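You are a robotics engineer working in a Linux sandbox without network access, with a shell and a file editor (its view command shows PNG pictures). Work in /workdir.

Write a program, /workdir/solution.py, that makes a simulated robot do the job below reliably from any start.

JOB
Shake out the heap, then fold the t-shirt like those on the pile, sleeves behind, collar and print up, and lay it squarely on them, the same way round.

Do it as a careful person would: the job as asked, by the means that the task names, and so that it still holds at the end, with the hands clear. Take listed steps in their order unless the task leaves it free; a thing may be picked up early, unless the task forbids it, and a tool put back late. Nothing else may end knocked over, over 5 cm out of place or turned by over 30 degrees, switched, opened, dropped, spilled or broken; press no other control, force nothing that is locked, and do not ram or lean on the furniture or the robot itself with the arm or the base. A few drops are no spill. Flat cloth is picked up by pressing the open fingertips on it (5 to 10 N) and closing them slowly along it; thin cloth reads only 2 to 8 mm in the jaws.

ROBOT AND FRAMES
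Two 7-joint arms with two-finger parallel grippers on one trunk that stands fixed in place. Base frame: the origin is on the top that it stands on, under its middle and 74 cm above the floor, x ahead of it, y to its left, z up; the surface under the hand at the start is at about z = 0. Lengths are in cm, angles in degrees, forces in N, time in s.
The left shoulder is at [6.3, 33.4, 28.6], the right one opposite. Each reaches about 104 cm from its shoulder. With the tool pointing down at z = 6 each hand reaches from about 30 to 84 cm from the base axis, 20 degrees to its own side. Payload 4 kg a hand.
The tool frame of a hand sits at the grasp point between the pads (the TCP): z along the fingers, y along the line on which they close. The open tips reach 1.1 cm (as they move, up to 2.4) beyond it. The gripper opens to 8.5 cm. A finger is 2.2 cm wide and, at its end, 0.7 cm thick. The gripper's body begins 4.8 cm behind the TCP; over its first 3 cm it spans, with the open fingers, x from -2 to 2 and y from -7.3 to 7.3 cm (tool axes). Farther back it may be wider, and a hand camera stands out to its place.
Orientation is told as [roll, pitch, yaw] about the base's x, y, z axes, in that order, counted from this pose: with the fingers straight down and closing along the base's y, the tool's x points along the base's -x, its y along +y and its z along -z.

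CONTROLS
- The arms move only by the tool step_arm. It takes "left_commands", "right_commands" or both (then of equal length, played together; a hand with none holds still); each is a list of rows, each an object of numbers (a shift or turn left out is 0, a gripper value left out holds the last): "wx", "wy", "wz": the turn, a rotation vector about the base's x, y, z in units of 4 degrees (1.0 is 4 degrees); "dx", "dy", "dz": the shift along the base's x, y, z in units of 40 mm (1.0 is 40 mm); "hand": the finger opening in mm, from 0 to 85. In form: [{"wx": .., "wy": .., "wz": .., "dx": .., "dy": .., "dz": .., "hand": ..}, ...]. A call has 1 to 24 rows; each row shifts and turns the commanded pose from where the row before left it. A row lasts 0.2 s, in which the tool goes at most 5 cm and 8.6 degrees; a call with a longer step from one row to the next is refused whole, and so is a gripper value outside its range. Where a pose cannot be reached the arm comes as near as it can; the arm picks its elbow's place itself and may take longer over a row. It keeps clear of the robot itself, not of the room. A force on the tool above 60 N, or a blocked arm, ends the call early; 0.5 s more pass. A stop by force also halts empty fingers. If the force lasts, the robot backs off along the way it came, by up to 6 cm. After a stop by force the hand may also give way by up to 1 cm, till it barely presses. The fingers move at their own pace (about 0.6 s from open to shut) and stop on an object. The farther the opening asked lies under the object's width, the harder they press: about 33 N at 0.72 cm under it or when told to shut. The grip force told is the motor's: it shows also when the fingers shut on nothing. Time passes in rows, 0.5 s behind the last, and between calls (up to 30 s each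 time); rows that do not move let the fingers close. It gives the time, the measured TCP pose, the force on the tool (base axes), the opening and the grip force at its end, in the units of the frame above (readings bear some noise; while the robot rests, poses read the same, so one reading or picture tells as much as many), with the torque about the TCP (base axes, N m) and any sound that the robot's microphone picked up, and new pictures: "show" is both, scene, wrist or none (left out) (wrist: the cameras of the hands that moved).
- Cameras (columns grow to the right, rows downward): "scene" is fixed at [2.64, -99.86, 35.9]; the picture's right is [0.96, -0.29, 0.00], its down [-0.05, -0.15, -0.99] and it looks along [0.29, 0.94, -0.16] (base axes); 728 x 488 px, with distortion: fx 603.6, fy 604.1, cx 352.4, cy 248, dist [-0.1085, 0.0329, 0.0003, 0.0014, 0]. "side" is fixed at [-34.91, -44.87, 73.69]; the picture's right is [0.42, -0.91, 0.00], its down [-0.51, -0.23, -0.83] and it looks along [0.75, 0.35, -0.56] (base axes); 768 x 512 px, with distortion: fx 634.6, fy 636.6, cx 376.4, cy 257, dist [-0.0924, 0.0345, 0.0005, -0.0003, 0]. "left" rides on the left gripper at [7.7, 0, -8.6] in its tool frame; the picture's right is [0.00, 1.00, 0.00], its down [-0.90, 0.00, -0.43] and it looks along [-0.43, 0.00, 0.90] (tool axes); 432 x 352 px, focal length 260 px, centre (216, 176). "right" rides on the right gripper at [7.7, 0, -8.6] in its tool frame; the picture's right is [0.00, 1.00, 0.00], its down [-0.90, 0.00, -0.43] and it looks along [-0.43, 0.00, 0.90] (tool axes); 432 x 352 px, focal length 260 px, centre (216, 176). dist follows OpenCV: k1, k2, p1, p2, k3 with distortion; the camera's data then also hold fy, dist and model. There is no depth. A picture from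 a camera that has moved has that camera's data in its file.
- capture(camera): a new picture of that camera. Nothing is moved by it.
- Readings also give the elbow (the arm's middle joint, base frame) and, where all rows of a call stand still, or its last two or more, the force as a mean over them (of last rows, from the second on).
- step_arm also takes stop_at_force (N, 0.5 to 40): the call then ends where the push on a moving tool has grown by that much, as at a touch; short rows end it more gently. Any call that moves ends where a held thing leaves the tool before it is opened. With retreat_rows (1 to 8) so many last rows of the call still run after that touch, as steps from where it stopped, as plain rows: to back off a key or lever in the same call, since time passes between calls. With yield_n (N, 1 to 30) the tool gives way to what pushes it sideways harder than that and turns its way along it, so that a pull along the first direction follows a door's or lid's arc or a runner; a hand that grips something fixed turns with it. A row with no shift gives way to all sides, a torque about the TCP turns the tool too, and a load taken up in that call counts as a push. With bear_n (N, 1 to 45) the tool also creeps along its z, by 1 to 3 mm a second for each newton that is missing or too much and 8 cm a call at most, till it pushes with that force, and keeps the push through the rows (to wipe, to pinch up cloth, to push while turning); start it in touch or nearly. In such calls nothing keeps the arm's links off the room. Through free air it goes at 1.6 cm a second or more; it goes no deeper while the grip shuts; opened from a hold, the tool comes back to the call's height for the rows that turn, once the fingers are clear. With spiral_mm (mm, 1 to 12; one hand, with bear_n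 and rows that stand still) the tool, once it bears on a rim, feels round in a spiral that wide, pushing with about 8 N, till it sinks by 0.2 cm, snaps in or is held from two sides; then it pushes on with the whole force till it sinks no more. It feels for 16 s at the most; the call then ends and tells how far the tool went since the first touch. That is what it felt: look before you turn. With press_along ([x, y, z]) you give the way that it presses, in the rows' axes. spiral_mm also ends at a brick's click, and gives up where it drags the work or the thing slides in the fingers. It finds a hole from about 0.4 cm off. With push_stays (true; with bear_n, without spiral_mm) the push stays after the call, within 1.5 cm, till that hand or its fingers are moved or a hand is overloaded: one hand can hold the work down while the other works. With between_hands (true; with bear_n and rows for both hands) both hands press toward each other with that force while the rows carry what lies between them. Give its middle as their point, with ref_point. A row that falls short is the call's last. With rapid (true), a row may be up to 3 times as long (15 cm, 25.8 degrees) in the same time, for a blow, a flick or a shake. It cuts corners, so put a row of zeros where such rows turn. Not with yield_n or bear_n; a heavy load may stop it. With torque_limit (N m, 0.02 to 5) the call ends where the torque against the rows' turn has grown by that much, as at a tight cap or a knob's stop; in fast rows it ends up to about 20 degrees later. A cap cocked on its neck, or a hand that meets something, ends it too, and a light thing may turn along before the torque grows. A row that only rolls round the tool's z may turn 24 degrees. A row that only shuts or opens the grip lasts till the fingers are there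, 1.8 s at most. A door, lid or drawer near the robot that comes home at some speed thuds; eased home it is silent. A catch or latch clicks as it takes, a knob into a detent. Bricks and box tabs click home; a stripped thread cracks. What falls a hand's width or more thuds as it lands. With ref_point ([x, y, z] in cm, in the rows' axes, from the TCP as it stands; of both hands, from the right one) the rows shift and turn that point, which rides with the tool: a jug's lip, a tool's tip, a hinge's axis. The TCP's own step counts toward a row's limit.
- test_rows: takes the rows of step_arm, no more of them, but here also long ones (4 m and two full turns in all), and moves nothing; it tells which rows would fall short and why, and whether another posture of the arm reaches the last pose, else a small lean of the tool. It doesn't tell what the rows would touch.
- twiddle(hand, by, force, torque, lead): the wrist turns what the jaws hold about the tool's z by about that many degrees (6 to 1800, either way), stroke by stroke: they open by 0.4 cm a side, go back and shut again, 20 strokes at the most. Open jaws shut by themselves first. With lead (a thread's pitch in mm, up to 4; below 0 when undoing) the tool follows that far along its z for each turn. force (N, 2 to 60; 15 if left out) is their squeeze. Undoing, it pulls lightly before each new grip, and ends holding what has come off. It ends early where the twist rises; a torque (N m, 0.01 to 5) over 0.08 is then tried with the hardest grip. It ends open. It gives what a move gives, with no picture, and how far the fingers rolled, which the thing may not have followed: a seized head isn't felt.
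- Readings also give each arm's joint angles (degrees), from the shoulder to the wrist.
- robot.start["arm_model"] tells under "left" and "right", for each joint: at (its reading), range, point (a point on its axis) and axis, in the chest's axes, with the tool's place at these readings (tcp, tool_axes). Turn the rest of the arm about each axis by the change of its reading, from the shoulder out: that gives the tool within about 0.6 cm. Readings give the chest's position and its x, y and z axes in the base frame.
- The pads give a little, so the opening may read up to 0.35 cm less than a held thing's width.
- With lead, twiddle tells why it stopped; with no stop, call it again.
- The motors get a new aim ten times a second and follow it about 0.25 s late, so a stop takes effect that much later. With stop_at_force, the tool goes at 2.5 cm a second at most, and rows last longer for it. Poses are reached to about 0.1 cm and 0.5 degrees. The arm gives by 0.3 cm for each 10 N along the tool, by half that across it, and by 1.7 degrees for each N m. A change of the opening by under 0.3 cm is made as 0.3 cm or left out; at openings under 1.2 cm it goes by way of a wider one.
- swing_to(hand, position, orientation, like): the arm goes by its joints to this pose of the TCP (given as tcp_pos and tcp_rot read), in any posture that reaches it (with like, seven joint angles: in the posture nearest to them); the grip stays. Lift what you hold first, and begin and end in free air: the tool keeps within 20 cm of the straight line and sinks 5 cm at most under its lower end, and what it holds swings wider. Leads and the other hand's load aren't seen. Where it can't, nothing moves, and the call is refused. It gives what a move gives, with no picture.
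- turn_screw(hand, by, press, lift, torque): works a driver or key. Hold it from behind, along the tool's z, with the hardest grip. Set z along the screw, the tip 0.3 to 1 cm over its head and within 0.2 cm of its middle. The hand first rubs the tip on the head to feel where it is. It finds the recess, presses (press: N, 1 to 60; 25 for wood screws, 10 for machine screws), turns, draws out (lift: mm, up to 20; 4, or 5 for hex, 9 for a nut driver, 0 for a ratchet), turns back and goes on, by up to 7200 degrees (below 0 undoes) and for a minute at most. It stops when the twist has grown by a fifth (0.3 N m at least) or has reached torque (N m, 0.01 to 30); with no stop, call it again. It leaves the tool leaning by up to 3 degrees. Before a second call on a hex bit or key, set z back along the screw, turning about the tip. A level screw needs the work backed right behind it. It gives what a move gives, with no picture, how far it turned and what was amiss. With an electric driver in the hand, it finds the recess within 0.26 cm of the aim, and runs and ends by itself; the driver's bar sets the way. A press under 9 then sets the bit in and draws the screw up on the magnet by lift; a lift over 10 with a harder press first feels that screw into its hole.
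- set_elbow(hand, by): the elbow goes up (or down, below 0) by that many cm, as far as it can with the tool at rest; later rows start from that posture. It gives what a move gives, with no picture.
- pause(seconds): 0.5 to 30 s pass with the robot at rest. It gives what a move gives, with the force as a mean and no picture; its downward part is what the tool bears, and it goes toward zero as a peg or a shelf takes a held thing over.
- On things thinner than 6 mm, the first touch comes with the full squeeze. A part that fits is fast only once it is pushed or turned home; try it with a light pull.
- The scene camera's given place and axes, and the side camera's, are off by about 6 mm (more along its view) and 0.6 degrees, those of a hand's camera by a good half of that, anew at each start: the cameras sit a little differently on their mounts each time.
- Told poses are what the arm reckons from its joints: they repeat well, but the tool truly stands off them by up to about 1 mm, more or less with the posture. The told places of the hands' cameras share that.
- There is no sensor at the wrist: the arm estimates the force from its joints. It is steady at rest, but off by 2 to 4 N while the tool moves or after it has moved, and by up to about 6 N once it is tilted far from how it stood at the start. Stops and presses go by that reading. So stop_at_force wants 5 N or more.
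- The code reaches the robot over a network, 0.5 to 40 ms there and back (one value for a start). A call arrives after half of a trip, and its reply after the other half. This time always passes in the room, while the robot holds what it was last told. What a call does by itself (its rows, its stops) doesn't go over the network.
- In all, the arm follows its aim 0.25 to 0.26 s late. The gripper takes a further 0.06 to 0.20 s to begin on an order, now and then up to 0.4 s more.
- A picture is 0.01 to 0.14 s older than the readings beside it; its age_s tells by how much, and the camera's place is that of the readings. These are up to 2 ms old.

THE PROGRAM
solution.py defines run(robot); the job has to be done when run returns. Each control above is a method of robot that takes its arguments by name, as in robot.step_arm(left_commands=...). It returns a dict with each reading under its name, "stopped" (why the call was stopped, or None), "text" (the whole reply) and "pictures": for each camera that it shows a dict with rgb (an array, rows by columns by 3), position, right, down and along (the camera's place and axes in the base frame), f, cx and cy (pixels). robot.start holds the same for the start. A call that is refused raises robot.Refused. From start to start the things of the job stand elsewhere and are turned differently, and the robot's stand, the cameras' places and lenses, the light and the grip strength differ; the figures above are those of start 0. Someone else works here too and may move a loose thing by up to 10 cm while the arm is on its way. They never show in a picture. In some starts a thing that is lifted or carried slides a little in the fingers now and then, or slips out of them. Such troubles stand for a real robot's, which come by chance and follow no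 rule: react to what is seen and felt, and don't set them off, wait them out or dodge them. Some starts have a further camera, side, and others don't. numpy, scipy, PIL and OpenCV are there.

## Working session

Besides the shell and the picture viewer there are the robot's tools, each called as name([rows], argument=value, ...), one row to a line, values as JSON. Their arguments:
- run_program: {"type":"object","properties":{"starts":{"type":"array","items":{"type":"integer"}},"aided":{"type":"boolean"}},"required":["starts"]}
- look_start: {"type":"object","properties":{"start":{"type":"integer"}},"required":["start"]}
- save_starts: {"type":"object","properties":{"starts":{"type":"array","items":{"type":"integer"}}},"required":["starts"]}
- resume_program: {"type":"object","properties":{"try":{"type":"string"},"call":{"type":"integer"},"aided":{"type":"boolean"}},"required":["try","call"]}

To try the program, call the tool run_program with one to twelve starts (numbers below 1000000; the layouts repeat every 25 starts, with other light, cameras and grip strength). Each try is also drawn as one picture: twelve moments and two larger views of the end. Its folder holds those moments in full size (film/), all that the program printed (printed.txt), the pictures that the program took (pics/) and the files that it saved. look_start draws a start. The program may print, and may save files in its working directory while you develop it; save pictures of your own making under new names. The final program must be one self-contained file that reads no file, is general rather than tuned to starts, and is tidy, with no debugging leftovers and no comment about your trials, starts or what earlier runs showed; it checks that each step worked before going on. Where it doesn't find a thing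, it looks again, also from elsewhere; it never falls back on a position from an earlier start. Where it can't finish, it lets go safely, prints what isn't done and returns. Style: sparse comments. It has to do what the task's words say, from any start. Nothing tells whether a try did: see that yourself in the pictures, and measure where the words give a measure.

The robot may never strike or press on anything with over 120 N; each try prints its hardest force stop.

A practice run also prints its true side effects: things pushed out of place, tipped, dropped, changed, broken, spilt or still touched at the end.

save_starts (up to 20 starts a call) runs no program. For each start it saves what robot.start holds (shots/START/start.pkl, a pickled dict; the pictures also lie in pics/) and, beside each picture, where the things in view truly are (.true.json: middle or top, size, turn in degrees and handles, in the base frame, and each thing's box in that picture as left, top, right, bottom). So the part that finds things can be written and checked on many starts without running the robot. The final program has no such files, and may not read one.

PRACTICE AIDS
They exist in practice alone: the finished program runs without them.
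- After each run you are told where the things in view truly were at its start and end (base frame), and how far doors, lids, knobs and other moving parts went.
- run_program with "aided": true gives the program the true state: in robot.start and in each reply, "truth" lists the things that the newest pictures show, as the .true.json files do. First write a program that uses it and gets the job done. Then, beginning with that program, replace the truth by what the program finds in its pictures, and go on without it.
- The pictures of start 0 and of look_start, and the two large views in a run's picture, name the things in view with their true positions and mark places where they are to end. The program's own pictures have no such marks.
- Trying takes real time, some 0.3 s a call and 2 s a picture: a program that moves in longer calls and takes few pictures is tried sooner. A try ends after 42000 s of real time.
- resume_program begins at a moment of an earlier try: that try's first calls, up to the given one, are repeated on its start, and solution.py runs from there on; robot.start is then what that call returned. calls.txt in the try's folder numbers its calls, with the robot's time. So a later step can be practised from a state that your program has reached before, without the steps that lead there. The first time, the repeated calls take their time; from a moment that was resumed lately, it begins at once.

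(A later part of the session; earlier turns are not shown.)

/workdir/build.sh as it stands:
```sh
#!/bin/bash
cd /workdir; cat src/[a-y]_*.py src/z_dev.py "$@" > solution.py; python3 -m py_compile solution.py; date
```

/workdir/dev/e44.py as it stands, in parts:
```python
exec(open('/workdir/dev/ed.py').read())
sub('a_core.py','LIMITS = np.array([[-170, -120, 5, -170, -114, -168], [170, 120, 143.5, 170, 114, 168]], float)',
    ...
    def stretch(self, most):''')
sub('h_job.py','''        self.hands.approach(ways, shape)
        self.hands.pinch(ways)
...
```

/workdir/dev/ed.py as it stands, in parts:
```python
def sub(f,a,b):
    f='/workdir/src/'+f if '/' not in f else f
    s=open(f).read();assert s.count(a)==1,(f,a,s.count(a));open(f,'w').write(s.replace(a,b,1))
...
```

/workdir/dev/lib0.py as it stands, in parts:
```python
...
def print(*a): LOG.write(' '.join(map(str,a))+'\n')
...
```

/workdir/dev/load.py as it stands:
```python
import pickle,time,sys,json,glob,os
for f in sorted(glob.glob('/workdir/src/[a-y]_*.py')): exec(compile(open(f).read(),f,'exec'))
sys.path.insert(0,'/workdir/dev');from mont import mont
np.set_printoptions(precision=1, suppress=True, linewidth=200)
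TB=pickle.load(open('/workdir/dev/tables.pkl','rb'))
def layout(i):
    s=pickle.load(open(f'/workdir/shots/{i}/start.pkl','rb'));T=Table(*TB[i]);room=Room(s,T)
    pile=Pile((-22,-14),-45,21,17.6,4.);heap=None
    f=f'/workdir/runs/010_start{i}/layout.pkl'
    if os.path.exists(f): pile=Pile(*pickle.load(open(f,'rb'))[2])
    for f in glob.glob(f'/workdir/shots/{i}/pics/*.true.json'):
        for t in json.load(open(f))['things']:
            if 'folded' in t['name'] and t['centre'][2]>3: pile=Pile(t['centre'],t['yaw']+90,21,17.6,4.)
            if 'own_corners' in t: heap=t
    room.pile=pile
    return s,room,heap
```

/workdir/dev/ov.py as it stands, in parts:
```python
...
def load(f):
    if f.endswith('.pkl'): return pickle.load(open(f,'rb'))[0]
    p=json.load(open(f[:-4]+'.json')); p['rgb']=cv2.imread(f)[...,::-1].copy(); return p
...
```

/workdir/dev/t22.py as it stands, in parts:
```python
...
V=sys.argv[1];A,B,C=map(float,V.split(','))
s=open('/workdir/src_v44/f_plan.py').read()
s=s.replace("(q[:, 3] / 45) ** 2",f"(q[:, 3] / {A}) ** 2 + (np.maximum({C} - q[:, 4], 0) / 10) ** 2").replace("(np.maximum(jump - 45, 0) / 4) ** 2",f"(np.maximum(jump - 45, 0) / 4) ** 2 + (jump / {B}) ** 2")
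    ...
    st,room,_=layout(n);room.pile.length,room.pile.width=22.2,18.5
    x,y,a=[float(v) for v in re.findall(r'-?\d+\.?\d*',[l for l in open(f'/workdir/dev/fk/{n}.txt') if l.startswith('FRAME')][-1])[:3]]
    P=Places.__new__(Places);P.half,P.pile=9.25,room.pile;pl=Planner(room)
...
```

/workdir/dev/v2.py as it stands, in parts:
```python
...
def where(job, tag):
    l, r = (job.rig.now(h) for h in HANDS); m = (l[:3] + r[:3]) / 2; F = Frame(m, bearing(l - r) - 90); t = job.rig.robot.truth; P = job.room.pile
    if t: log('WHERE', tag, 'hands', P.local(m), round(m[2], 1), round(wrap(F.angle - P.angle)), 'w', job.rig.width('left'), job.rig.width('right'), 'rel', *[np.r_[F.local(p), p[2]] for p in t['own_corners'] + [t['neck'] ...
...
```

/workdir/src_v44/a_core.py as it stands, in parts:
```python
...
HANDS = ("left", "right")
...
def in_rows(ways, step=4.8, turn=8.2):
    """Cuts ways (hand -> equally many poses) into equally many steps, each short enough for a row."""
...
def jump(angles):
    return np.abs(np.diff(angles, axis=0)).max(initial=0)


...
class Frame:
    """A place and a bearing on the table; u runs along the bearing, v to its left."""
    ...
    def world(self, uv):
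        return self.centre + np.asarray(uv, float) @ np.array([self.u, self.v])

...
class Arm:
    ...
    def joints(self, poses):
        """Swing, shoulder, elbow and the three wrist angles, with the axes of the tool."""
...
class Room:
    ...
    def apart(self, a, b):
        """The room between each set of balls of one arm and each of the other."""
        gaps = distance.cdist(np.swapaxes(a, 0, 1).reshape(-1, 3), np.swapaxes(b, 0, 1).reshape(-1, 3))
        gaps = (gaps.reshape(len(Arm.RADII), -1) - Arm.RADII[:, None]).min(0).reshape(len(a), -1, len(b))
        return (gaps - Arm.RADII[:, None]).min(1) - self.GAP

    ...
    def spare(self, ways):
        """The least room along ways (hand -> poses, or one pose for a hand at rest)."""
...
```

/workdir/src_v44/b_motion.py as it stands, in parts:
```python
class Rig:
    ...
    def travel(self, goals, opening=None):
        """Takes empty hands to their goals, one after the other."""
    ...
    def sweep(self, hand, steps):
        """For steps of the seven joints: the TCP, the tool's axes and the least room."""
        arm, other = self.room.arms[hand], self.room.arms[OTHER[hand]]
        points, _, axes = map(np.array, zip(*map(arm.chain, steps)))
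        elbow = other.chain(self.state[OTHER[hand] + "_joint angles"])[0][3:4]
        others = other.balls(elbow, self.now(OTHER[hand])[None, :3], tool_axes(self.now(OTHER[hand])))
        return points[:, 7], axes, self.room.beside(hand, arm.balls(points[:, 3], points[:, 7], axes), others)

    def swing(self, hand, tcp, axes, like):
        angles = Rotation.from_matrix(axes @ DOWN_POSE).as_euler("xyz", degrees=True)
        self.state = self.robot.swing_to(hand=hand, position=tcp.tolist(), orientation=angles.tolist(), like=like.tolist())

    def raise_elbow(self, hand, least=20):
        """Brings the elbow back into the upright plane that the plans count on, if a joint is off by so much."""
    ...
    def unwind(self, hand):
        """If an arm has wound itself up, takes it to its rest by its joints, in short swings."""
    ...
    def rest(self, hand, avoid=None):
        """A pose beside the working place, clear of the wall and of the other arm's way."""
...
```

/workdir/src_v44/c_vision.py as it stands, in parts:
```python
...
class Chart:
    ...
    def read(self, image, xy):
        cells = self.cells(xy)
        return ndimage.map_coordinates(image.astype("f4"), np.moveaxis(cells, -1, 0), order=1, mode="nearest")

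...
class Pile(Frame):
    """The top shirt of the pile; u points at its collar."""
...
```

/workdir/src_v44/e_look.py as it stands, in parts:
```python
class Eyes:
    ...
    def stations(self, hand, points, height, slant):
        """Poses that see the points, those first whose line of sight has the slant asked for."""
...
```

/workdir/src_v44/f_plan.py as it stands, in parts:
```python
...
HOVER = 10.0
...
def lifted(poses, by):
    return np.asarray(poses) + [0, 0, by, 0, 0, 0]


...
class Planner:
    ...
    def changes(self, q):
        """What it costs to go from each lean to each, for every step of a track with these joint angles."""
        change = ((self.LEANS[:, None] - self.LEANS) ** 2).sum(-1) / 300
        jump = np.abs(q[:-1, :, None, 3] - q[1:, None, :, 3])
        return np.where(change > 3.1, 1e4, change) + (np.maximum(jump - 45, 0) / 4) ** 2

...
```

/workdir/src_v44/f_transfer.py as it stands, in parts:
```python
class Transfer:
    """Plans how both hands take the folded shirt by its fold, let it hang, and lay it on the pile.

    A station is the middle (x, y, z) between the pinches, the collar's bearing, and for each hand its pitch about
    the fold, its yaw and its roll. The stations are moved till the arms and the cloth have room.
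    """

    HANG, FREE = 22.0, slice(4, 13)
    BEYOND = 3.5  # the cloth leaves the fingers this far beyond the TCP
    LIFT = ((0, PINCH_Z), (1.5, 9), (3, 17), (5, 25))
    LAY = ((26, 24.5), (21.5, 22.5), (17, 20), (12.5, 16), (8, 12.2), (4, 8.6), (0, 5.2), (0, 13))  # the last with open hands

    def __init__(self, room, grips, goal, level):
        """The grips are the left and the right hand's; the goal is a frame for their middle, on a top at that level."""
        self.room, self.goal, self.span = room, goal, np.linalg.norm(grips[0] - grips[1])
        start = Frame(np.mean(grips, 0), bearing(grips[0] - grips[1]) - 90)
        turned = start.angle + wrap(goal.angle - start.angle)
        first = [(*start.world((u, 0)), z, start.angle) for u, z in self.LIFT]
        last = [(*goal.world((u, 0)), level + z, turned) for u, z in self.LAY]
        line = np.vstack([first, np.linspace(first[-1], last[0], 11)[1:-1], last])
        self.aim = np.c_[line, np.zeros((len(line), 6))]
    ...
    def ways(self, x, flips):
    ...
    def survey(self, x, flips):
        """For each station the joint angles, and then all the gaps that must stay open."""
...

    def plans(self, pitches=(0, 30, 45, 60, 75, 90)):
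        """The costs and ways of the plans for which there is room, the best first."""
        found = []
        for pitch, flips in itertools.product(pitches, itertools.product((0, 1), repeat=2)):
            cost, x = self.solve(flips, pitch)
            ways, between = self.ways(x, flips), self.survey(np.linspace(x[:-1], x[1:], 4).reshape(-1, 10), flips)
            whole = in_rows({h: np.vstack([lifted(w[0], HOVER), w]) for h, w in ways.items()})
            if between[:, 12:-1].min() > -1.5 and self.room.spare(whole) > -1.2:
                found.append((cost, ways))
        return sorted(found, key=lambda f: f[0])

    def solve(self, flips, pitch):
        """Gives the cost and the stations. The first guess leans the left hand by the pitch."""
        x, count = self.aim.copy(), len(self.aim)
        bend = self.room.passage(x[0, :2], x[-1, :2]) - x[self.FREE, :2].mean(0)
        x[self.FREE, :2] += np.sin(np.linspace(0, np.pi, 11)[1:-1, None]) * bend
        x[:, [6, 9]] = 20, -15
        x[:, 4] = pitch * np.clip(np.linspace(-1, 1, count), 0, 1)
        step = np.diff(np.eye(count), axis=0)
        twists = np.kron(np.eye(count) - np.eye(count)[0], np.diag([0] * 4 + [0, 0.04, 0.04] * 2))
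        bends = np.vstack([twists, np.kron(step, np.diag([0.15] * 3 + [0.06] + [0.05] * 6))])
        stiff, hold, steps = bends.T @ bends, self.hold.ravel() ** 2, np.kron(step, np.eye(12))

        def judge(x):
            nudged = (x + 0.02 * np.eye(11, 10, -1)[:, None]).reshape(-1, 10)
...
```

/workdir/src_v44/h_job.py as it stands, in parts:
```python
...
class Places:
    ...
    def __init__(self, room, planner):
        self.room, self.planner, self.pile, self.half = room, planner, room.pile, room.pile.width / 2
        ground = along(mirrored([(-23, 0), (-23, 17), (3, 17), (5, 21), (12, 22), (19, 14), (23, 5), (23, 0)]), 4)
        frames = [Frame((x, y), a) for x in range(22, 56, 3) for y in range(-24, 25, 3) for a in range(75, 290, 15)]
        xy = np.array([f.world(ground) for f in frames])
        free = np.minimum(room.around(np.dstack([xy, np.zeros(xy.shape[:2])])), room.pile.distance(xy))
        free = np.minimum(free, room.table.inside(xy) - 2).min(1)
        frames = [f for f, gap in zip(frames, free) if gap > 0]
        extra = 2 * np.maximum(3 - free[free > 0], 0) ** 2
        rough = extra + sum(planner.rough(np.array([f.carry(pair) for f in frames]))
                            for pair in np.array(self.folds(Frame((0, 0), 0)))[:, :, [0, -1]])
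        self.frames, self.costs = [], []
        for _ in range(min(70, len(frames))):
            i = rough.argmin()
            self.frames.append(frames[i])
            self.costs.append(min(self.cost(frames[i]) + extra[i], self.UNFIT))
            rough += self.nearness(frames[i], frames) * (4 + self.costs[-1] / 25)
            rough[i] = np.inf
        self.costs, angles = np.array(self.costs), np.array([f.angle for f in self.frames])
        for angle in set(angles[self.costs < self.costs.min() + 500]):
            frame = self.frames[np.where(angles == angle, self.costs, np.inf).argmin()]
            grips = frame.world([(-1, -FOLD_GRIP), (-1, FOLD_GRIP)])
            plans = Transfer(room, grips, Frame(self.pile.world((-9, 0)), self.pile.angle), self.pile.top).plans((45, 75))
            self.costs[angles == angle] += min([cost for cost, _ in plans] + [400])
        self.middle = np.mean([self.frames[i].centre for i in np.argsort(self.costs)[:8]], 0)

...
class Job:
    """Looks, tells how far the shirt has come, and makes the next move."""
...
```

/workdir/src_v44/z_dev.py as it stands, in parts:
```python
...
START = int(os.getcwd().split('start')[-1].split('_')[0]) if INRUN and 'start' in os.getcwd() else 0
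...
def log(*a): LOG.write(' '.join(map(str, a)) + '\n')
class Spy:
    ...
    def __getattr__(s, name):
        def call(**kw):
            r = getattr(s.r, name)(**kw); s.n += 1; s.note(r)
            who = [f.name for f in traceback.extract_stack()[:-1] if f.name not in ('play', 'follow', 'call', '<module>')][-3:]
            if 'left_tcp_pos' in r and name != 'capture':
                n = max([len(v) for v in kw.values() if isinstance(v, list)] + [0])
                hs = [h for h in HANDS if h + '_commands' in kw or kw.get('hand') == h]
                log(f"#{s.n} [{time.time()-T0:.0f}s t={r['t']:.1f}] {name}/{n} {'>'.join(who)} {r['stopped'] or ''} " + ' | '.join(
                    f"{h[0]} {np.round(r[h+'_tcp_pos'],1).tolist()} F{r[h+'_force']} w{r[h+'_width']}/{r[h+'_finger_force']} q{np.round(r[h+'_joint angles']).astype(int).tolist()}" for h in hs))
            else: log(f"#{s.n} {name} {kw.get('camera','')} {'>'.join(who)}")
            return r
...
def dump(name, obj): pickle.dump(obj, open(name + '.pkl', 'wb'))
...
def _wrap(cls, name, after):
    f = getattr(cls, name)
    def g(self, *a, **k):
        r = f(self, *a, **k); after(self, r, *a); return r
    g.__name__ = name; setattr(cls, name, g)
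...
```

```bash
cd /workdir && python3 - <<'E'
exec(open('dev/ed.py').read())
sub('f_plan.py',"""        jump = np.abs(q[:-1, :, None, 3] - q[1:, None, :, 3])
        return np.where(change > 3.1, 1e4, change) + (np.maximum(jump - 45, 0) / 4) ** 2""","""        roll = q[:-1, :, None, 3] - q[1:, None, :, 3]  # the arm would rather swing its elbow than roll its forearm
        return np.where(change > 3.1, 1e4, change) + (roll / 7) ** 2""")
sub('z_dev.py',"""            else: log(f"#{s.n} {name} {kw.get('camera','')} {'>'.join(who)}")""","""            else: log(f"#{s.n} {name} {kw.get('camera','')} {'>'.join(who)}", r.get('text', '').replace('\\n', ' ')[:400] if name == 'test_rows' else '')""")
E
cat > dev/v4.py <<'E'
MOST_MOVES = 16
if START in (830, 833, 840, 843):
    MOST_MOVES = 24
    _neat = Job.is_neat
    Job.is_neat = lambda j, *a: _neat(j, *a) and 'off' in j.history
WOUND = {826: [[-37,100,-136,85,72,117,175]], 835: [[45,36,39,49,168,-109,46], [107,17,157,106,174,-90,96]]}
def _wind(job, r, *a):
    rig = job.rig; arm = rig.room.arms['right']
    for q in WOUND.get(START, []):
        rig.raise_elbow('right'); rig.raise_elbow('left'); rig.travel({h: rig.rest(h) for h in HANDS})
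        first, last = np.array(rig.state['right_joint angles']), np.clip(np.array(q, float), *np.transpose(arm.model['range']) * .97); best = (-99,)
        for k in range(600):
            via = np.clip(first + (last - first) * rig.random.random(7) + rig.random.normal(0, k / 20, 7), *np.transpose(arm.model['range']) * .97)
            steps = np.vstack([np.linspace(a, b, int(jump([a, b]) / 12) + 2)[:-1] for a, b in ((first, via), (via, last))] + [last])
            tcps, axes, gaps = rig.sweep('right', steps)
            best = max(best, (min(gaps.min(), tcps[:, 2].min() - 14), k, steps, tcps, axes), key=lambda b: b[0])
        g, _, steps, tcps, axes = best; log('WIND', g, tcps[-1])
        if g < -2.5: continue
        try:
            for i in np.arange(len(steps) - 1, 0, -2)[::-1]: rig.swing('right', tcps[i], axes[i], steps[i])
            log('WOUND', rig.state['right_joint angles']); rig.unwind('right'); log('UNWOUND', rig.state['right_joint angles'])
        except rig.robot.Refused as e: log('REFUSED', e)
_wrap(Job, '__init__', _wind)
E
./build.sh; bash dev/fakeall.sh > dev/fk.txt; cut -c1-150 dev/fk.txt
```

```text
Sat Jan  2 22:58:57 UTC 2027
Still running in the background as job /tmp/bash_jobs.1000/0de7ac87fb07 (pid 21888).
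```

```bash
cd /workdir; cat /tmp/bash_jobs.1000/0de7ac87fb07/rc 2>/dev/null; cut -c1-150 dev/fk.txt; pgrep -af fake.py
```

```text
0
0 ([37., -9.]), 240.0, 146)  tips hem s1 s-1 half stack 10 TROUBLE the shirt was not found < find_shirt  0 230s
1 ([37., -3.]), 135.0, 421)  tips hem s1 s-1 half stack  1 66s
2 ([37., 15.]), 105.0, 293)  draw tips hem s1 s-1 half stack  2 103s
3 ([37.,  9.]), 120.0, 155)  draw tips hem s1 s-1 half stack  3 144s
4 ([34., -3.]), 255.0, 256)  tips hem s1 s-1 half stack  4 105s
5 ([37., -9.]), 240.0, 140)  draw tips hem s1 s-1 half stack 10 TROUBLE the shirt was not found < find_shirt  5 244s
6 ([37., -9.]), 240.0, 154)  tips hem s1 s-1 half stack 10 TROUBLE no place to look from < look_at<shirt_at<find_shirt  6 354s
7 ([31., -3.]), 270.0, 262)  tips hem s1 s-1 half stack  7 94s
8 ([37., 12.]), 120.0, 175)  draw tips hem s1 s-1 half stack  8 121s
9 ([37., 12.]), 120.0, 192)  draw tips hem s1 s-1 half stack  9 139s
10 ([37., -9.]), 150.0, 247)  tips hem s1 s-1 half stack  10 79s
11 ([37., -9.]), 240.0, 188)  tips hem s1 s-1 half stack  11 164s
12 ([37., 12.]), 120.0, 174)  draw tips hem s1 s-1 half stack  12 139s
13 ([28.,  0.]), 270.0, 322)  tips hem s1 s-1 half stack  13 94s
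14 ([37., -9.]), 240.0, 168)  tips hem s1 s-1 half stack 10 TROUBLE the shirt was not found < find_shirt  14 243s
15 ([34., -9.]), 255.0, 295)  tips hem s1 s-1 half stack  15 74s
16 ([31.,  0.]), 285.0, 271)  tips hem s1 s-1 half stack  16 108s
17 ([ 37., -15.]), 255.0, 245)  tips hem s1 s-1 half stack  17 86s
18 ([40., 12.]), 120.0, 158)  tips hem s1 s-1 half stack  18 156s
19 ([34.,  9.]), 120.0, 164)  draw tips hem s1 s-1 half stack  19 124s
20 ([37.,  9.]), 120.0, 157)  tips hem s1 s-1 half stack  20 155s
21 ([40., 12.]), 120.0, 161)  tips hem s1 s-1 half stack  21 140s
22 ([34.,  9.]), 120.0, 180)  draw tips hem s1 s-1 half stack  22 143s
23 ([40.,  3.]), 120.0, 141)  tips hem s1 s-1 half stack  23 126s
24 ([37.,  9.]), 120.0, 143)  tips hem s1 s-1 half stack  24 140s
```

```bash
cd /workdir && cat > dev/t20.py <<'E'
exec(open('/workdir/dev/load.py').read())
for n,pile,grips in((0,Pile((15.5,-56.8),11.6,22.2,18.4,4.3),[(32.1,-2.7),(44.7,-10.9)]),(0,Pile((15.5,-56.8),11.6,22.2,18.4,4.3),Frame((37,-9),240).world([(-1,-6.5),(-1,6.5)]))):
    st,room,_=layout(n);room.pile=pile;g=np.array(grips);g=g.mean(0)+(g-g.mean(0))*13/np.linalg.norm(g[0]-g[1])
    T=Transfer(room,g,Frame(pile.world((-9.5,.3)),pile.angle),pile.top);res=[]
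    for pitch,flips in itertools.product((0,30,45,60,75,90),itertools.product((0,1),repeat=2)):
        cost,x=T.solve(flips,pitch);ways=T.ways(x,flips);b=T.survey(np.linspace(x[:-1],x[1:],4).reshape(-1,10),flips)
        whole=in_rows({h:np.vstack([lifted(w[0],HOVER),w]) for h,w in ways.items()});Q=[room.arms[h].joints(whole[h])[0] for h in HANDS]
        res.append((cost,pitch,flips,b[:,12:-1].min(),np.unravel_index(b[:,12:-1].argmin(),b[:,12:-1].shape),room.spare(whole),b[:,[4,10]].min(0),[(int(jump(q)),int(np.abs(np.diff(q,axis=0)).max(1).argmin()),q[0,3:].round().tolist()) for q in Q]))
    print('layout',n,g.ravel())
    for r in sorted(res,key=lambda r:r[0])[:9]: print('  %.0f'%r[0],r[1],r[2],'%.1f'%r[3],int(r[4][0])%20,int(r[4][1]),'spare %.1f'%r[5],r[6],r[7])
E
python3 dev/t20.py; grep -h "MOVE stack" dev/fk/{0,5,6,14,11}.txt
```

```text
layout 0 [ 33.   -3.3  43.8 -10.3]
  69 30 (0, 0) -1.0 0 27 spare -50.0 [-10.8  44. ] [(122, 27, [33.0, 15.0, -53.0]), (9, 26, [13.0, 58.0, 48.0])]
  69 60 (0, 0) -1.0 0 27 spare -50.0 [-11.2  43.9] [(124, 27, [35.0, 15.0, -55.0]), (9, 26, [13.0, 58.0, 48.0])]
  72 75 (0, 0) -1.0 0 27 spare -50.0 [-11.2  44.4] [(126, 10, [35.0, 15.0, -56.0]), (9, 27, [13.0, 58.0, 48.0])]
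  73 45 (0, 0) -1.0 0 27 spare -50.0 [-11.8  44.8] [(128, 27, [37.0, 15.0, -59.0]), (10, 26, [13.0, 58.0, 47.0])]
  265 45 (1, 0) -0.9 10 77 spare -4.6 [ 6.5 41.1] [(44, 44, [24.0, 20.0, 133.0]), (9, 28, [11.0, 55.0, 51.0])]
  312 30 (0, 1) -5.0 17 82 spare -50.0 [-26.5  11.9] [(38, 49, [-80.0, -12.0, 59.0]), (343, 29, [12.0, 56.0, -129.0])]
  317 75 (0, 1) -14.8 17 51 spare -50.0 [-28.6 -49.8] [(33, 32, [-75.0, -14.0, 52.0]), (342, 50, [8.0, 52.0, -124.0])]
  321 45 (0, 1) -1.8 17 82 spare -50.0 [-22.5  29. ] [(134, 31, [81.0, 12.0, -104.0]), (345, 30, [13.0, 58.0, -132.0])]
  321 90 (0, 0) -2.1 19 9 spare -50.0 [-47.8  42.2] [(168, 23, [48.0, 16.0, -75.0]), (9, 29, [11.0, 56.0, 50.0])]
layout 0 [ 31.9  -4.9  43.1 -11.4]
  38 45 (0, 0) 0.5 18 15 spare 0.6 [ 9.8 44.5] [(36, 27, [27.0, 21.0, -55.0]), (9, 26, [13.0, 58.0, 44.0])]
  39 60 (0, 0) 0.5 18 15 spare 0.5 [ 9.8 44.4] [(36, 27, [28.0, 22.0, -55.0]), (9, 26, [13.0, 58.0, 44.0])]
  39 30 (0, 0) 0.4 19 15 spare 0.4 [ 9.5 44.6] [(38, 26, [27.0, 21.0, -54.0]), (9, 25, [13.0, 58.0, 44.0])]
  40 75 (0, 0) 0.4 19 15 spare 0.4 [10.1 44.4] [(36, 26, [28.0, 22.0, -56.0]), (9, 18, [13.0, 58.0, 44.0])]
  256 75 (1, 0) -0.9 10 77 spare -3.1 [ 5.9 41.7] [(36, 45, [26.0, 22.0, 127.0]), (9, 29, [11.0, 56.0, 47.0])]
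  258 90 (0, 0) -2.2 19 9 spare -50.0 [-43.5  43.8] [(168, 23, [35.0, 23.0, -70.0]), (9, 29, [12.0, 58.0, 45.0])]
  274 45 (1, 0) -8.4 12 77 spare -1.2 [ 9.7 42.2] [(36, 46, [27.0, 22.0, 126.0]), (10, 59, [11.0, 56.0, 46.0])]
  279 60 (0, 1) -9.1 17 51 spare -50.0 [-23.9 -23. ] [(145, 30, [82.0, 16.0, -111.0]), (342, 50, [12.0, 56.0, -133.0])]
  284 30 (0, 1) -4.7 17 82 spare -50.0 [-21.6  10.2] [(141, 47, [74.0, 15.0, -102.0]), (343, 30, [13.0, 58.0, -135.0])]
MOVE stack {'l': ([31.8, -3.6, 2.6, 150.1], [35.8, -2.7, 12.8]), 'r': ([44.3, -10.8, 2.6, -29.9], [50.2, -3.3, 12.8])}
MOVE stack {'l': ([31.8, -3.6, 2.6, 150.4], [30.0, -1.1, 12.8]), 'r': ([44.3, -10.7, 2.6, -29.7], [44.0, -4.9, 12.8])}
MOVE stack {'l': ([31.5, -3.5, 2.5, -29.4], [44.2, 11.5, 12.4]), 'r': ([45.0, -11.2, 2.4, 150.5], [29.9, 4.7, 12.4])}
MOVE stack {'l': ([31.7, -3.6, 2.6, 150.1], [35.9, -7.7, 12.8]), 'r': ([44.3, -10.8, 2.6, -29.9], [50.0, -4.3, 12.8])}
MOVE stack {'l': ([31.5, -3.7, 2.6, 162.1], [8.9, -51.9, 14.8]), 'r': ([44.3, -10.8, 2.6, -29.3], [10.6, -67.3, 17.3])}
```

```bash
cd /workdir && cat > dev/t23.py <<'E'
exec(open('/workdir/dev/load.py').read())
import re
s=open('/workdir/src/f_transfer.py').read().replace("x[:, [6, 9]] = 20, -15","x[:, [6, 9]] = ROLL");exec(s)
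rng=np.random.default_rng(int(sys.argv[1]));out={}
for n in range(25):
    st,room,_=layout(n);pile=room.pile;pile.length,pile.width,pile.top=22.2,18.5,4.5
    x,y,a=[float(v) for v in re.findall(r'-?\d+\.?\d*',[l for l in open(f'/workdir/dev/fk/{n}.txt') if l.startswith('FRAME')][-1])[:3]]
    F=Frame(np.add((x,y),rng.normal(0,1.5,2)),a+rng.normal(0,4));g=F.world([(-2,-6.5),(-2,6.5)])
    T=Transfer(room,g,Frame(pile.world((-9.5,.3)),pile.angle),pile.top)
    for ROLL in((20,-15),(0,-15),(0,0)):
      for pitch,flips in itertools.product((0,30,45,60,75,90),itertools.product((0,1),repeat=2)):
        cost,x=T.solve(flips,pitch);ways=T.ways(x,flips);b=T.survey(np.linspace(x[:-1],x[1:],4).reshape(-1,10),flips)
        whole=in_rows({h:np.vstack([lifted(w[0],HOVER),w]) for h,w in ways.items()})
        out[n,ROLL,pitch,flips]=cost if b[:,12:-1].min()>-1.5 and room.spare(whole)>-1.2 else np.inf
    pickle.dump(out,open(f'/workdir/dev/t23_{sys.argv[1]}.pkl','wb'))
E
export OPENBLAS_NUM_THREADS=1; time (python3 dev/t23.py 1 & python3 dev/t23.py 2; wait)
cat > dev/t24.py <<'E'
import pickle,numpy as np,itertools
D=[pickle.load(open(f'/workdir/dev/t23_{i}.pkl','rb')) for i in(1,2)]
G=list(itertools.product(((20,-15),(0,-15),(0,0)),(0,30,45,60,75,90)))
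M=np.array([[min(d[n,r,p,f] for f in itertools.product((0,1),repeat=2)) for r,p in G] for n in range(25) for d in D])
for i,m in enumerate(M): print(i//2,' | '.join(' '.join('%3.0f'%v if v<999 else '  .' for v in m[k:k+6]) for k in(0,6,12)))
E
python3 dev/t24.py
```

```text
Still running in the background as job /tmp/bash_jobs.1000/b3b149be3153 (pid 22849).
```

```bash
cat /tmp/bash_jobs.1000/b3b149be3153/stdout /tmp/bash_jobs.1000/b3b149be3153/stderr
```

```text
0   .   .   . 256 254   . |   .  43  38  46  45   . |   .  41  39  61  38   .
0   .  38  38  38  40   . |   .  43  37  46  45   . |   .  40  38  37  37   .
1   .   .   .  57   .   . |   .   .   .   .   .   . |   .   .   .   .   .   .
1   .   .   .  56   .   . |   . 101 101 101   .   . |   .   .   .   .   .   .
2   .   .   .  64  63  62 |  61  62  68  63  63  61 |  62  62  64  65  63  66
2   .   .   .  64  63  62 |  61  62  68  63  63  61 |  62  62  64  63  64  66
3  34  32  35  32  34   . |  33   .   .   .   .   . |  40   .  38   .   .   .
3  33  32  33  32  32   . |  47   .   .   .   .   . |  42   .  63   .   .   .
4   .   .   .   .   .   . |  22  22  22  22  22  22 |  22  22  22  22  22  22
4  22  22  22  22  22  48 |  22  22  22  22  22  22 |  22  22  22  22  22  22
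5   .   .   .   .   .   . |   .  32  33  32  33   . |  35  32  32  32  32   .
5   .   .   .   .   .   . |   .  37  34  33  34   . |  34  33  34  33  34   .
6   .   .   .   .   .   . |  42  39  41  39  45  42 |  40  40  39  41  40  49
6  43  39  43  45  50  60 |  39  39  38  38  38  38 |  38  38  38  39  38  38
7  24  24  24  24  24  24 |  24  24  24  24  24  24 |  24  24  24  24  24  24
7  23  23  23  23  23  23 |  23  23  23  23  23  23 |  23  23  23  23  23  23
8   .  31  31  31  31   . |  40   .   .   .   .   . |  37  37  37   .   .   .
8   .  33  32  33  33   . |  43   .   .   .   .   . |  34  38  38   .   .   .
9   .  61  63  62  71  73 |   .  87  81  80  88   . |   .  68  81  78  69  68
9   .  61  61  61  71  72 |   .  61  79  79  68   . |   .  61  60  61  68  64
10   .  29  29   .   .   . |   .  28  28   .   . 147 |  56  32  30  30  30  31
10   .  28  28   .   .   . |  34  29  28  28  29   . |  28  27  41  27  28   .
11   .  84  73  85  81   . |   .  65  78  57  49  74 |   .  65  85  53  66  72
11   .  84  72  85  81   . |   .  66  65  51  48  74 |   .  66  86  48  67  74
12   .  42  43  48  41  40 |  66  60   .   .   .   . |   .  43  49   .   .   .
12   .  42  44  41  42  40 |  65  60   .   .   .   . |   .  41  53   .   .   .
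13  21  21  21   . 124  27 |  21  20  21  21  21  21 |  19  20  21  21  21  21
13  24  28  30   .  29  29 |  23  23  23  23  23  23 |  22  22  23  23  24  23
14   .  62  61  67  72   . |   .  70  69  66  82   . |   .  60  66  54  96   .
14   .  63  61  68  72   . |   .  71  68  66  81   . |   .  63  59  55 100   .
15  19  19  22  22  22  22 |  19  19  19  19  22  19 |  19  19  19  19  22  19
15  19  21  22  22  22  22 |  19  19  19  19  22  19 |  19  19  19  19  22  19
16  18  18  22  96 130   . |  18  18  18  22  22  22 |  18  18  18  22  22  22
16  21  23  23   .   .   . |  22  21  21  23  23  23 |  20  20  20  23  23  23
17  28  28  28  28  28  28 |  28  28  28  28  28  31 |  28  28  28  28  28  28
17  28  28  28  28  28  28 |  28  28  28  28  28  31 |  28  28  28  28  28  28
18   .   .  33  35  34  34 |   .  36  40  40  36  43 |  34  33  33  33  33  33
18   .   .  34  35  34  34 |   .  38  40  39  36  43 |  49  39  44  42  37  43
19  31  30  31  29  29  29 |  29  30   .   .   .   . |  29   .  39   .   .   .
19  31  30  31  29  31  29 |  34  30   .   .   .   . |  29   .   .   .   .   .
20  32  31  31  31  31 102 |  47   .   .   .   .   . |  32   .   .   .   .   .
20  31  31  32  32  31 103 |  31   .   .   .   .   . |  32  38   .   .   .   .
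21   .   .  32  32  32  32 |   .  34  34  34  34  70 |  32  31  36  32  35  35
21   .   .  32  32  32  32 |   .  35  35  40  34  70 |  32  32  34  34  33  32
22   .   .   .  48  46  48 |   .  48  50  51  52  55 |  47  47  47  47  47  48
22   .   .   .  46   .  49 |   .  46  49  53  45  48 |  66  50  49  53  54  49
23  35  35  35  35  35  35 |   .  35   .   .  35   . |  35   .  35   .   .   .
23  35  35  35  35  35  37 |   .  35   .   .  35   . |  35   .  35   .   .   .
24   .  38  39  39  38  46 |   .  41  41  40  41  46 |  47  41  41  38  38  42
24   .  36  38  38  38  46 |   .  40  41  40   .  48 |  35  37  39  38  38  42

real	18m34.774s
user	34m39.712s
sys	0m4.937s
```

```bash
cd /workdir && python3 - <<'E'
exec(open('dev/ed.py').read())
sub('f_transfer.py',"""# the last with open hands
""","""# the last with open hands
    GUESSES = ((60, 20), (45, 0), (30, 20), (75, 20), (90, 20), (45, 20), (30, 0), (75, 0))
""")
sub('f_transfer.py',"def plans(self, pitches=(0, 30, 45, 60, 75, 90)):","def plans(self, guesses=GUESSES):")
sub('f_transfer.py',"""for pitch, flips in itertools.product(pitches, itertools.product((0, 1), repeat=2)):
            cost, x = self.solve(flips, pitch)""","""for guess, flips in itertools.product(guesses, itertools.product((0, 1), repeat=2)):
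            cost, x = self.solve(flips, *guess)""")
sub('f_transfer.py','''def solve(self, flips, pitch):
        """Gives the cost and the stations. The first guess leans the left hand by the pitch."""''','''def solve(self, flips, pitch, roll):
        """Gives the cost and the stations. The first guess pitches the left hand and rolls the hands apart."""''')
sub('f_transfer.py',"x[:, [6, 9]] = 20, -15","x[:, [6, 9]] = roll, -0.75 * roll")
sub('h_job.py',"""            plans = Transfer(room, grips, Frame(self.pile.world((-9, 0)), self.pile.angle), self.pile.top).plans((45, 75))
            self.costs[angles == angle] += min([cost for cost, _ in plans] + [400])""","""            transfer = Transfer(room, grips, Frame(self.pile.world((-9, 0)), self.pile.angle), self.pile.top)
            self.costs[angles == angle] += min([cost for cost, _ in transfer.plans(Transfer.GUESSES[:2])] + [400])""")
E
./build.sh; export OPENBLAS_NUM_THREADS=1; for p in "0 1" "5 6"; do set -- $p; (python3 dev/fake.py $1 > dev/fk/$1.txt & python3 dev/fake.py $2 > dev/fk/$2.txt; wait); done; for i in 0 1 5 6; do grep "FRAME\|MOVE stack\|HIST" dev/fk/$i.txt | tail -3 | cut -c1-170; done; ./build.sh dev/v4.py
```

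```text
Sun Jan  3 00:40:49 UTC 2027
FRAME (array([37., -9.]), 240.0, 149)
MOVE stack {'l': ([31.5, -3.4, 2.5, -32.6], [7.4, -51.8, 15.9]), 'r': ([44.5, -10.9, 2.6, -29.5], [8.4, -67.0, 17.2])}
HISTORY ['tips', 'hem', 'side 1', 'side -1', 'half', 'stack']
FRAME (array([34., -6.]), 165.0, 480)
MOVE stack {'l': ([37.9, 0.5, 2.6, 72.7], [18.2, -39.1, 16.6]), 'r': ([34.1, -13.4, 2.7, -105.0], [24.6, -51.7, 17.4])}
HISTORY ['tips', 'hem', 'side 1', 'side -1', 'half', 'stack']
FRAME (array([37., -9.]), 240.0, 139)
MOVE stack {'l': ([31.4, -3.3, 2.5, -30.8], [8.9, -51.5, 16.0]), 'r': ([44.4, -10.8, 2.6, -29.7], [10.5, -66.6, 17.3])}
HISTORY ['draw', 'tips', 'hem', 'side 1', 'side -1', 'half', 'stack']
FRAME (array([37., -9.]), 240.0, 148)
MOVE stack {'l': ([31.4, -3.4, 2.5, -27.5], [11.3, -46.3, 16.0]), 'r': ([44.5, -10.9, 2.6, -29.7], [5.4, -60.9, 17.2])}
HISTORY ['tips', 'hem', 'side 1', 'side -1', 'half', 'stack']
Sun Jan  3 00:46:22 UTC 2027
```

run_program(starts=[826,835,830,833,840,843,829,831,832,836,845,848], aided=true)

```text
start 826: the program ran to its end; ended at 693 s after 315 calls; force stops 0; side effects: none; picture: runs/045_start826/film.png
truly, at the start (base frame, cm): rumpled teal t-shirt middle [1.0, -16.6, 3.2], its own corners (two of the hem, then the upper outer ends) [[-3.3, -23.3, 0.1], [0.3, -17.0, 0.1], [11.9, -18.4, 0.1], [-8.5, -16.5, 0.1]], the middle of its top edge [7.8, -11.1, 0.5], 20% lying open; folded teal t-shirt middle [28.1, -40.4, 3.6], turned -51.0 degrees; folded teal t-shirt middle [28.1, -40.7, 1.5], turned -53.0 degrees; shirt board middle [27.7, -40.3, 0.3], turned -52.0 degrees
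truly, at the end (base frame, cm): rumpled teal t-shirt middle [31.8, 2.9, 1.9], its own corners (two of the hem, then the upper outer ends) [[31.3, -2.6, 4.8], [42.5, 5.6, 0.7], [28.6, 5.8, 0.8], [23.8, 4.6, 0.1]], the middle of its top edge [33.7, -6.5, 0.2], 26% lying open; folded teal t-shirt middle [28.1, -40.4, 3.6], turned -51.0 degrees; folded teal t-shirt middle [28.1, -40.7, 1.5], turned -53.0 degrees; shirt board middle [27.7, -40.3, 0.3], turned -52.0 degrees
Not done: the shirt is not folded and on the pile.

start 835: the program ran to its end; ended at 465 s after 229 calls; force stops 0; side effects: none; picture: runs/045_start835/film.png
truly, at the start (base frame, cm): rumpled teal t-shirt middle [2.1, -14.9, 3.2], its own corners (two of the hem, then the upper outer ends) [[-4.2, -19.7, 0.1], [1.4, -15.0, 0.1], [11.8, -20.3, 0.1], [-6.7, -11.6, 0.1]], the middle of its top edge [10.4, -12.1, 0.5], 21% lying open; folded teal t-shirt middle [26.5, -41.4, 3.6], turned -37.0 degrees; folded teal t-shirt middle [26.0, -40.9, 1.5], turned -40.0 degrees; shirt board middle [26.1, -41.5, 0.3], turned -39.0 degrees; box of coloured card middle [58.4, -94.4, 2.9], turned -135.0 degrees
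truly, at the end (base frame, cm): rumpled teal t-shirt middle [24.3, -42.6, 6.0], its own corners (two of the hem, then the upper outer ends) [[27.0, -36.7, 6.8], [29.2, -36.3, 6.6], [29.5, -53.4, 4.1], [22.3, -35.4, 5.6]], the middle of its top edge [32.9, -33.4, 4.8], 30% lying open; folded teal t-shirt middle [26.5, -41.4, 3.6], turned -37.0 degrees; folded teal t-shirt middle [26.0, -40.9, 1.5], turned -40.0 degrees; shirt board middle [26.1, -41.5, 0.3], turned -39.0 degrees

start 830: the program ran to its end; ended at 483 s after 231 calls; force stops 0; side effects: none; picture: runs/045_start830/film.png
truly, at the start (base frame, cm): rumpled teal t-shirt middle [16.9, -5.3, 3.2], its own corners (two of the hem, then the upper outer ends) [[9.1, -6.8, 0.1], [16.2, -5.1, 0.1], [23.0, -14.6, 0.1], [10.5, 1.6, 0.1]], the middle of its top edge [25.5, -6.6, 0.5], 21% lying open; folded teal t-shirt middle [17.4, -57.1, 3.6], turned -77.0 degrees; folded teal t-shirt middle [17.3, -56.1, 1.5], turned -80.0 degrees; shirt board middle [17.0, -56.8, 0.3], turned -79.0 degrees
truly, at the end (base frame, cm): rumpled teal t-shirt middle [15.9, -57.2, 6.0], its own corners (two of the hem, then the upper outer ends) [[20.6, -54.1, 5.8], [22.4, -57.6, 5.8], [21.1, -63.0, 6.1], [19.4, -52.5, 6.8]], the middle of its top edge [27.2, -55.7, 4.8], 27% lying open; folded teal t-shirt middle [17.4, -57.1, 3.6], turned -77.0 degrees; folded teal t-shirt middle [17.3, -56.1, 1.5], turned -80.0 degrees; shirt board middle [17.0, -56.8, 0.3], turned -79.0 degrees

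start 833: the program ran to its end; ended at 1009 s after 472 calls; force stops 0; side effects: none; picture: runs/045_start833/film.png
truly, at the start (base frame, cm): rumpled teal t-shirt middle [17.0, 12.9, 3.2], its own corners (two of the hem, then the upper outer ends) [[11.0, 18.1, 0.1], [16.7, 13.6, 0.1], [13.7, 2.4, 0.1], [18.4, 22.3, 0.1]], the middle of its top edge [21.4, 5.4, 0.5], 20% lying open
truly, at the end (base frame, cm): rumpled teal t-shirt middle [32.1, 19.9, 1.0], its own corners (two of the hem, then the upper outer ends) [[55.9, 12.5, 0.3], [29.3, -2.8, 0.2], [12.3, 15.7, 3.3], [42.1, 34.4, 0.9]], the middle of its top edge [30.7, 19.0, 0.2], 63% lying open
Not done: the shirt is not folded and on the pile.

start 840: the program ran to its end; ended at 870 s after 422 calls; force stops 0; side effects: none; picture: runs/045_start840/film.png
truly, at the start (base frame, cm): rumpled teal t-shirt middle [6.2, -18.6, 3.2], its own corners (two of the hem, then the upper outer ends) [[1.7, -25.2, 0.1], [5.5, -19.0, 0.1], [17.0, -20.8, 0.1], [-3.3, -18.3, 0.1]], the middle of its top edge [13.1, -13.4, 0.5], 20% lying open; folded teal t-shirt middle [38.8, -49.6, 3.6], turned -42.0 degrees; folded teal t-shirt middle [38.4, -49.3, 1.5], turned -44.0 degrees; shirt board middle [38.3, -49.6, 0.3], turned -43.0 degrees
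truly, at the end (base frame, cm): rumpled teal t-shirt middle [37.5, -50.9, 6.2], its own corners (two of the hem, then the upper outer ends) [[38.7, -45.5, 6.9], [41.1, -46.7, 7.6], [45.8, -55.0, 5.3], [36.7, -40.6, 4.8]], the middle of its top edge [47.0, -43.5, 4.8], 27% lying open; folded teal t-shirt middle [38.8, -49.6, 3.6], turned -42.0 degrees; folded teal t-shirt middle [38.4, -49.3, 1.5], turned -44.0 degrees; shirt board middle [38.3, -49.6, 0.3], turned -43.0 degrees

start 843: the program ran to its end; ended at 1210 s after 536 calls; force stops 0; side effects: none; picture: runs/045_start843/film.png
truly, at the start (base frame, cm): rumpled teal t-shirt middle [22.3, 16.2, 3.2], its own corners (two of the hem, then the upper outer ends) [[15.9, 20.9, 0.1], [22.0, 16.9, 0.1], [19.8, 5.5, 0.1], [23.0, 25.7, 0.1]], the middle of its top edge [27.3, 9.1, 0.5], 21% lying open
truly, at the end (base frame, cm): rumpled teal t-shirt middle [41.0, 12.8, 0.8], its own corners (two of the hem, then the upper outer ends) [[38.6, -11.5, 1.0], [61.6, -0.3, 0.4], [51.8, 26.6, 0.9], [22.2, 13.3, 1.9]], the middle of its top edge [35.0, 29.5, 1.1], 75% lying open
Not done: the shirt is not folded and on the pile.

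start 829: the program ran to its end; ended at 734 s after 342 calls; force stops 0; side effects: none; picture: runs/045_start829/film.png
truly, at the start (base frame, cm): rumpled teal t-shirt middle [12.9, -11.1, 3.2], its own corners (two of the hem, then the upper outer ends) [[9.7, -18.3, 0.1], [12.3, -11.5, 0.1], [23.9, -11.0, 0.1], [3.5, -12.5, 0.1]], the middle of its top edge [18.7, -4.6, 0.5], 20% lying open; folded teal t-shirt middle [39.0, -41.7, 3.6], turned -63.0 degrees; folded teal t-shirt middle [38.5, -41.5, 1.5], turned -66.0 degrees; shirt board middle [38.6, -41.6, 0.3], turned -64.0 degrees
truly, at the end (base frame, cm): rumpled teal t-shirt middle [36.9, -42.1, 6.2], its own corners (two of the hem, then the upper outer ends) [[43.9, -39.6, 6.2], [43.8, -41.6, 6.4], [40.0, -46.9, 6.0], [40.2, -35.2, 5.8]], the middle of its top edge [47.6, -38.0, 4.8], 25% lying open; folded teal t-shirt middle [39.0, -41.7, 3.6], turned -63.0 degrees; folded teal t-shirt middle [38.5, -41.5, 1.5], turned -66.0 degrees; shirt board middle [38.6, -41.6, 0.3], turned -64.0 degrees

start 831: the program ran to its end; ended at 496 s after 229 calls; force stops 0; side effects: none; picture: runs/045_start831/film.png
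truly, at the start (base frame, cm): rumpled teal t-shirt middle [17.0, -13.3, 3.2], its own corners (two of the hem, then the upper outer ends) [[9.1, -13.4, 0.1], [16.4, -12.9, 0.1], [21.6, -23.4, 0.1], [11.8, -5.4, 0.1]], the middle of its top edge [25.3, -15.9, 0.5], 21% lying open; folded teal t-shirt middle [16.0, -56.3, 3.6], turned -103.0 degrees; folded teal t-shirt middle [15.9, -56.2, 1.5], turned -106.0 degrees; shirt board middle [15.8, -56.0, 0.3], turned -105.0 degrees
truly, at the end (base frame, cm): rumpled teal t-shirt middle [14.4, -55.7, 6.2], its own corners (two of the hem, then the upper outer ends) [[19.0, -55.9, 6.1], [18.8, -58.1, 5.4], [19.6, -60.6, 5.5], [22.5, -53.3, 4.7]], the middle of its top edge [26.9, -59.1, 4.7], 29% lying open; folded teal t-shirt middle [16.0, -56.3, 3.6], turned -103.0 degrees; folded teal t-shirt middle [15.9, -56.2, 1.5], turned -106.0 degrees; shirt board middle [15.8, -56.0, 0.3], turned -105.0 degrees

start 832: the program ran to its end; ended at 380 s after 180 calls; force stops 0; side effects: none; picture: runs/045_start832/film.png
truly, at the start (base frame, cm): rumpled teal t-shirt middle [17.3, -19.1, 3.2], its own corners (two of the hem, then the upper outer ends) [[10.1, -22.4, 0.1], [16.6, -19.0, 0.1], [25.5, -26.5, 0.1], [9.4, -13.9, 0.1]], the middle of its top edge [26.0, -18.2, 0.5], 21% lying open; folded teal t-shirt middle [36.3, -40.8, 3.6], turned -67.0 degrees; folded teal t-shirt middle [35.6, -40.4, 1.5], turned -69.0 degrees; shirt board middle [35.9, -40.6, 0.3], turned -68.0 degrees
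truly, at the end (base frame, cm): rumpled teal t-shirt middle [34.9, -41.0, 6.1], its own corners (two of the hem, then the upper outer ends) [[41.2, -36.6, 6.6], [41.0, -40.9, 6.1], [41.0, -46.6, 5.9], [35.4, -35.7, 6.3]], the middle of its top edge [45.2, -37.8, 4.8], 26% lying open; folded teal t-shirt middle [36.3, -40.8, 3.6], turned -67.0 degrees; folded teal t-shirt middle [35.6, -40.4, 1.5], turned -69.0 degrees; shirt board middle [35.9, -40.6, 0.3], turned -68.0 degrees

start 836: the program ran to its end; ended at 445 s after 210 calls; force stops 0; side effects: none; picture: runs/045_start836/film.png
truly, at the start (base frame, cm): rumpled teal t-shirt middle [26.0, -4.4, 3.2], its own corners (two of the hem, then the upper outer ends) [[18.2, -2.8, 0.1], [25.5, -3.9, 0.1], [28.3, -15.2, 0.1], [22.6, 4.5, 0.1]], the middle of its top edge [33.6, -8.7, 0.5], 21% lying open; folded teal t-shirt middle [14.2, -54.8, 3.6], turned -73.0 degrees; folded teal t-shirt middle [14.1, -54.1, 1.5], turned -76.0 degrees; shirt board middle [13.9, -54.6, 0.3], turned -74.0 degrees
truly, at the end (base frame, cm): rumpled teal t-shirt middle [13.1, -55.3, 6.1], its own corners (two of the hem, then the upper outer ends) [[20.9, -53.2, 6.7], [20.8, -54.5, 5.5], [17.6, -59.4, 6.2], [15.5, -47.8, 5.5]], the middle of its top edge [23.8, -52.4, 4.8], 26% lying open; folded teal t-shirt middle [14.2, -54.8, 3.6], turned -73.0 degrees; folded teal t-shirt middle [14.1, -54.1, 1.5], turned -76.0 degrees; shirt board middle [13.9, -54.6, 0.3], turned -74.0 degrees

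start 845: the program ran to its end; ended at 642 s after 294 calls; force stops 0; side effects: none; picture: runs/045_start845/film.png
truly, at the start (base frame, cm): rumpled teal t-shirt middle [14.2, 4.9, 3.2], its own corners (two of the hem, then the upper outer ends) [[7.6, 9.3, 0.1], [13.8, 5.6, 0.1], [12.1, -6.0, 0.1], [14.5, 14.3, 0.1]], the middle of its top edge [19.4, -2.1, 0.5], 20% lying open
truly, at the end (base frame, cm): rumpled teal t-shirt middle [-19.7, -15.6, 6.1], its own corners (two of the hem, then the upper outer ends) [[-14.9, -19.7, 5.9], [-16.9, -20.5, 5.8], [-23.1, -23.8, 5.4], [-12.1, -15.7, 6.2]], the middle of its top edge [-12.7, -26.3, 4.7], 28% lying open; folded teal t-shirt middle [-19.6, -16.9, 3.6], turned -157.0 degrees; folded teal t-shirt middle [-19.2, -16.2, 1.5], turned -159.0 degrees; shirt board middle [-19.4, -16.5, 0.3], turned -158.0 degrees

start 848: the program ran to its end; ended at 402 s after 185 calls; force stops 0; side effects: none; picture: runs/045_start848/film.png
truly, at the start (base frame, cm): rumpled teal t-shirt middle [25.3, -8.7, 3.2], its own corners (two of the hem, then the upper outer ends) [[17.5, -7.4, 0.1], [24.7, -8.2, 0.1], [28.0, -19.4, 0.1], [21.6, 0.1, 0.1]], the middle of its top edge [33.0, -12.7, 0.5], 21% lying open; folded teal t-shirt middle [18.1, -55.8, 3.6], turned -100.0 degrees; folded teal t-shirt middle [18.0, -55.9, 1.5], turned -103.0 degrees; shirt board middle [17.9, -55.4, 0.3], turned -101.0 degrees
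truly, at the end (base frame, cm): rumpled teal t-shirt middle [17.1, -55.9, 5.9], its own corners (two of the hem, then the upper outer ends) [[26.7, -58.1, 5.9], [24.8, -61.3, 6.3], [18.5, -64.0, 6.1], [21.3, -47.4, 5.1]], the middle of its top edge [27.0, -58.7, 6.2], 26% lying open; folded teal t-shirt middle [18.1, -55.8, 3.6], turned -100.0 degrees; folded teal t-shirt middle [18.0, -55.9, 1.5], turned -103.0 degrees; shirt board middle [17.9, -55.4, 0.3], turned -101.0 degrees
```

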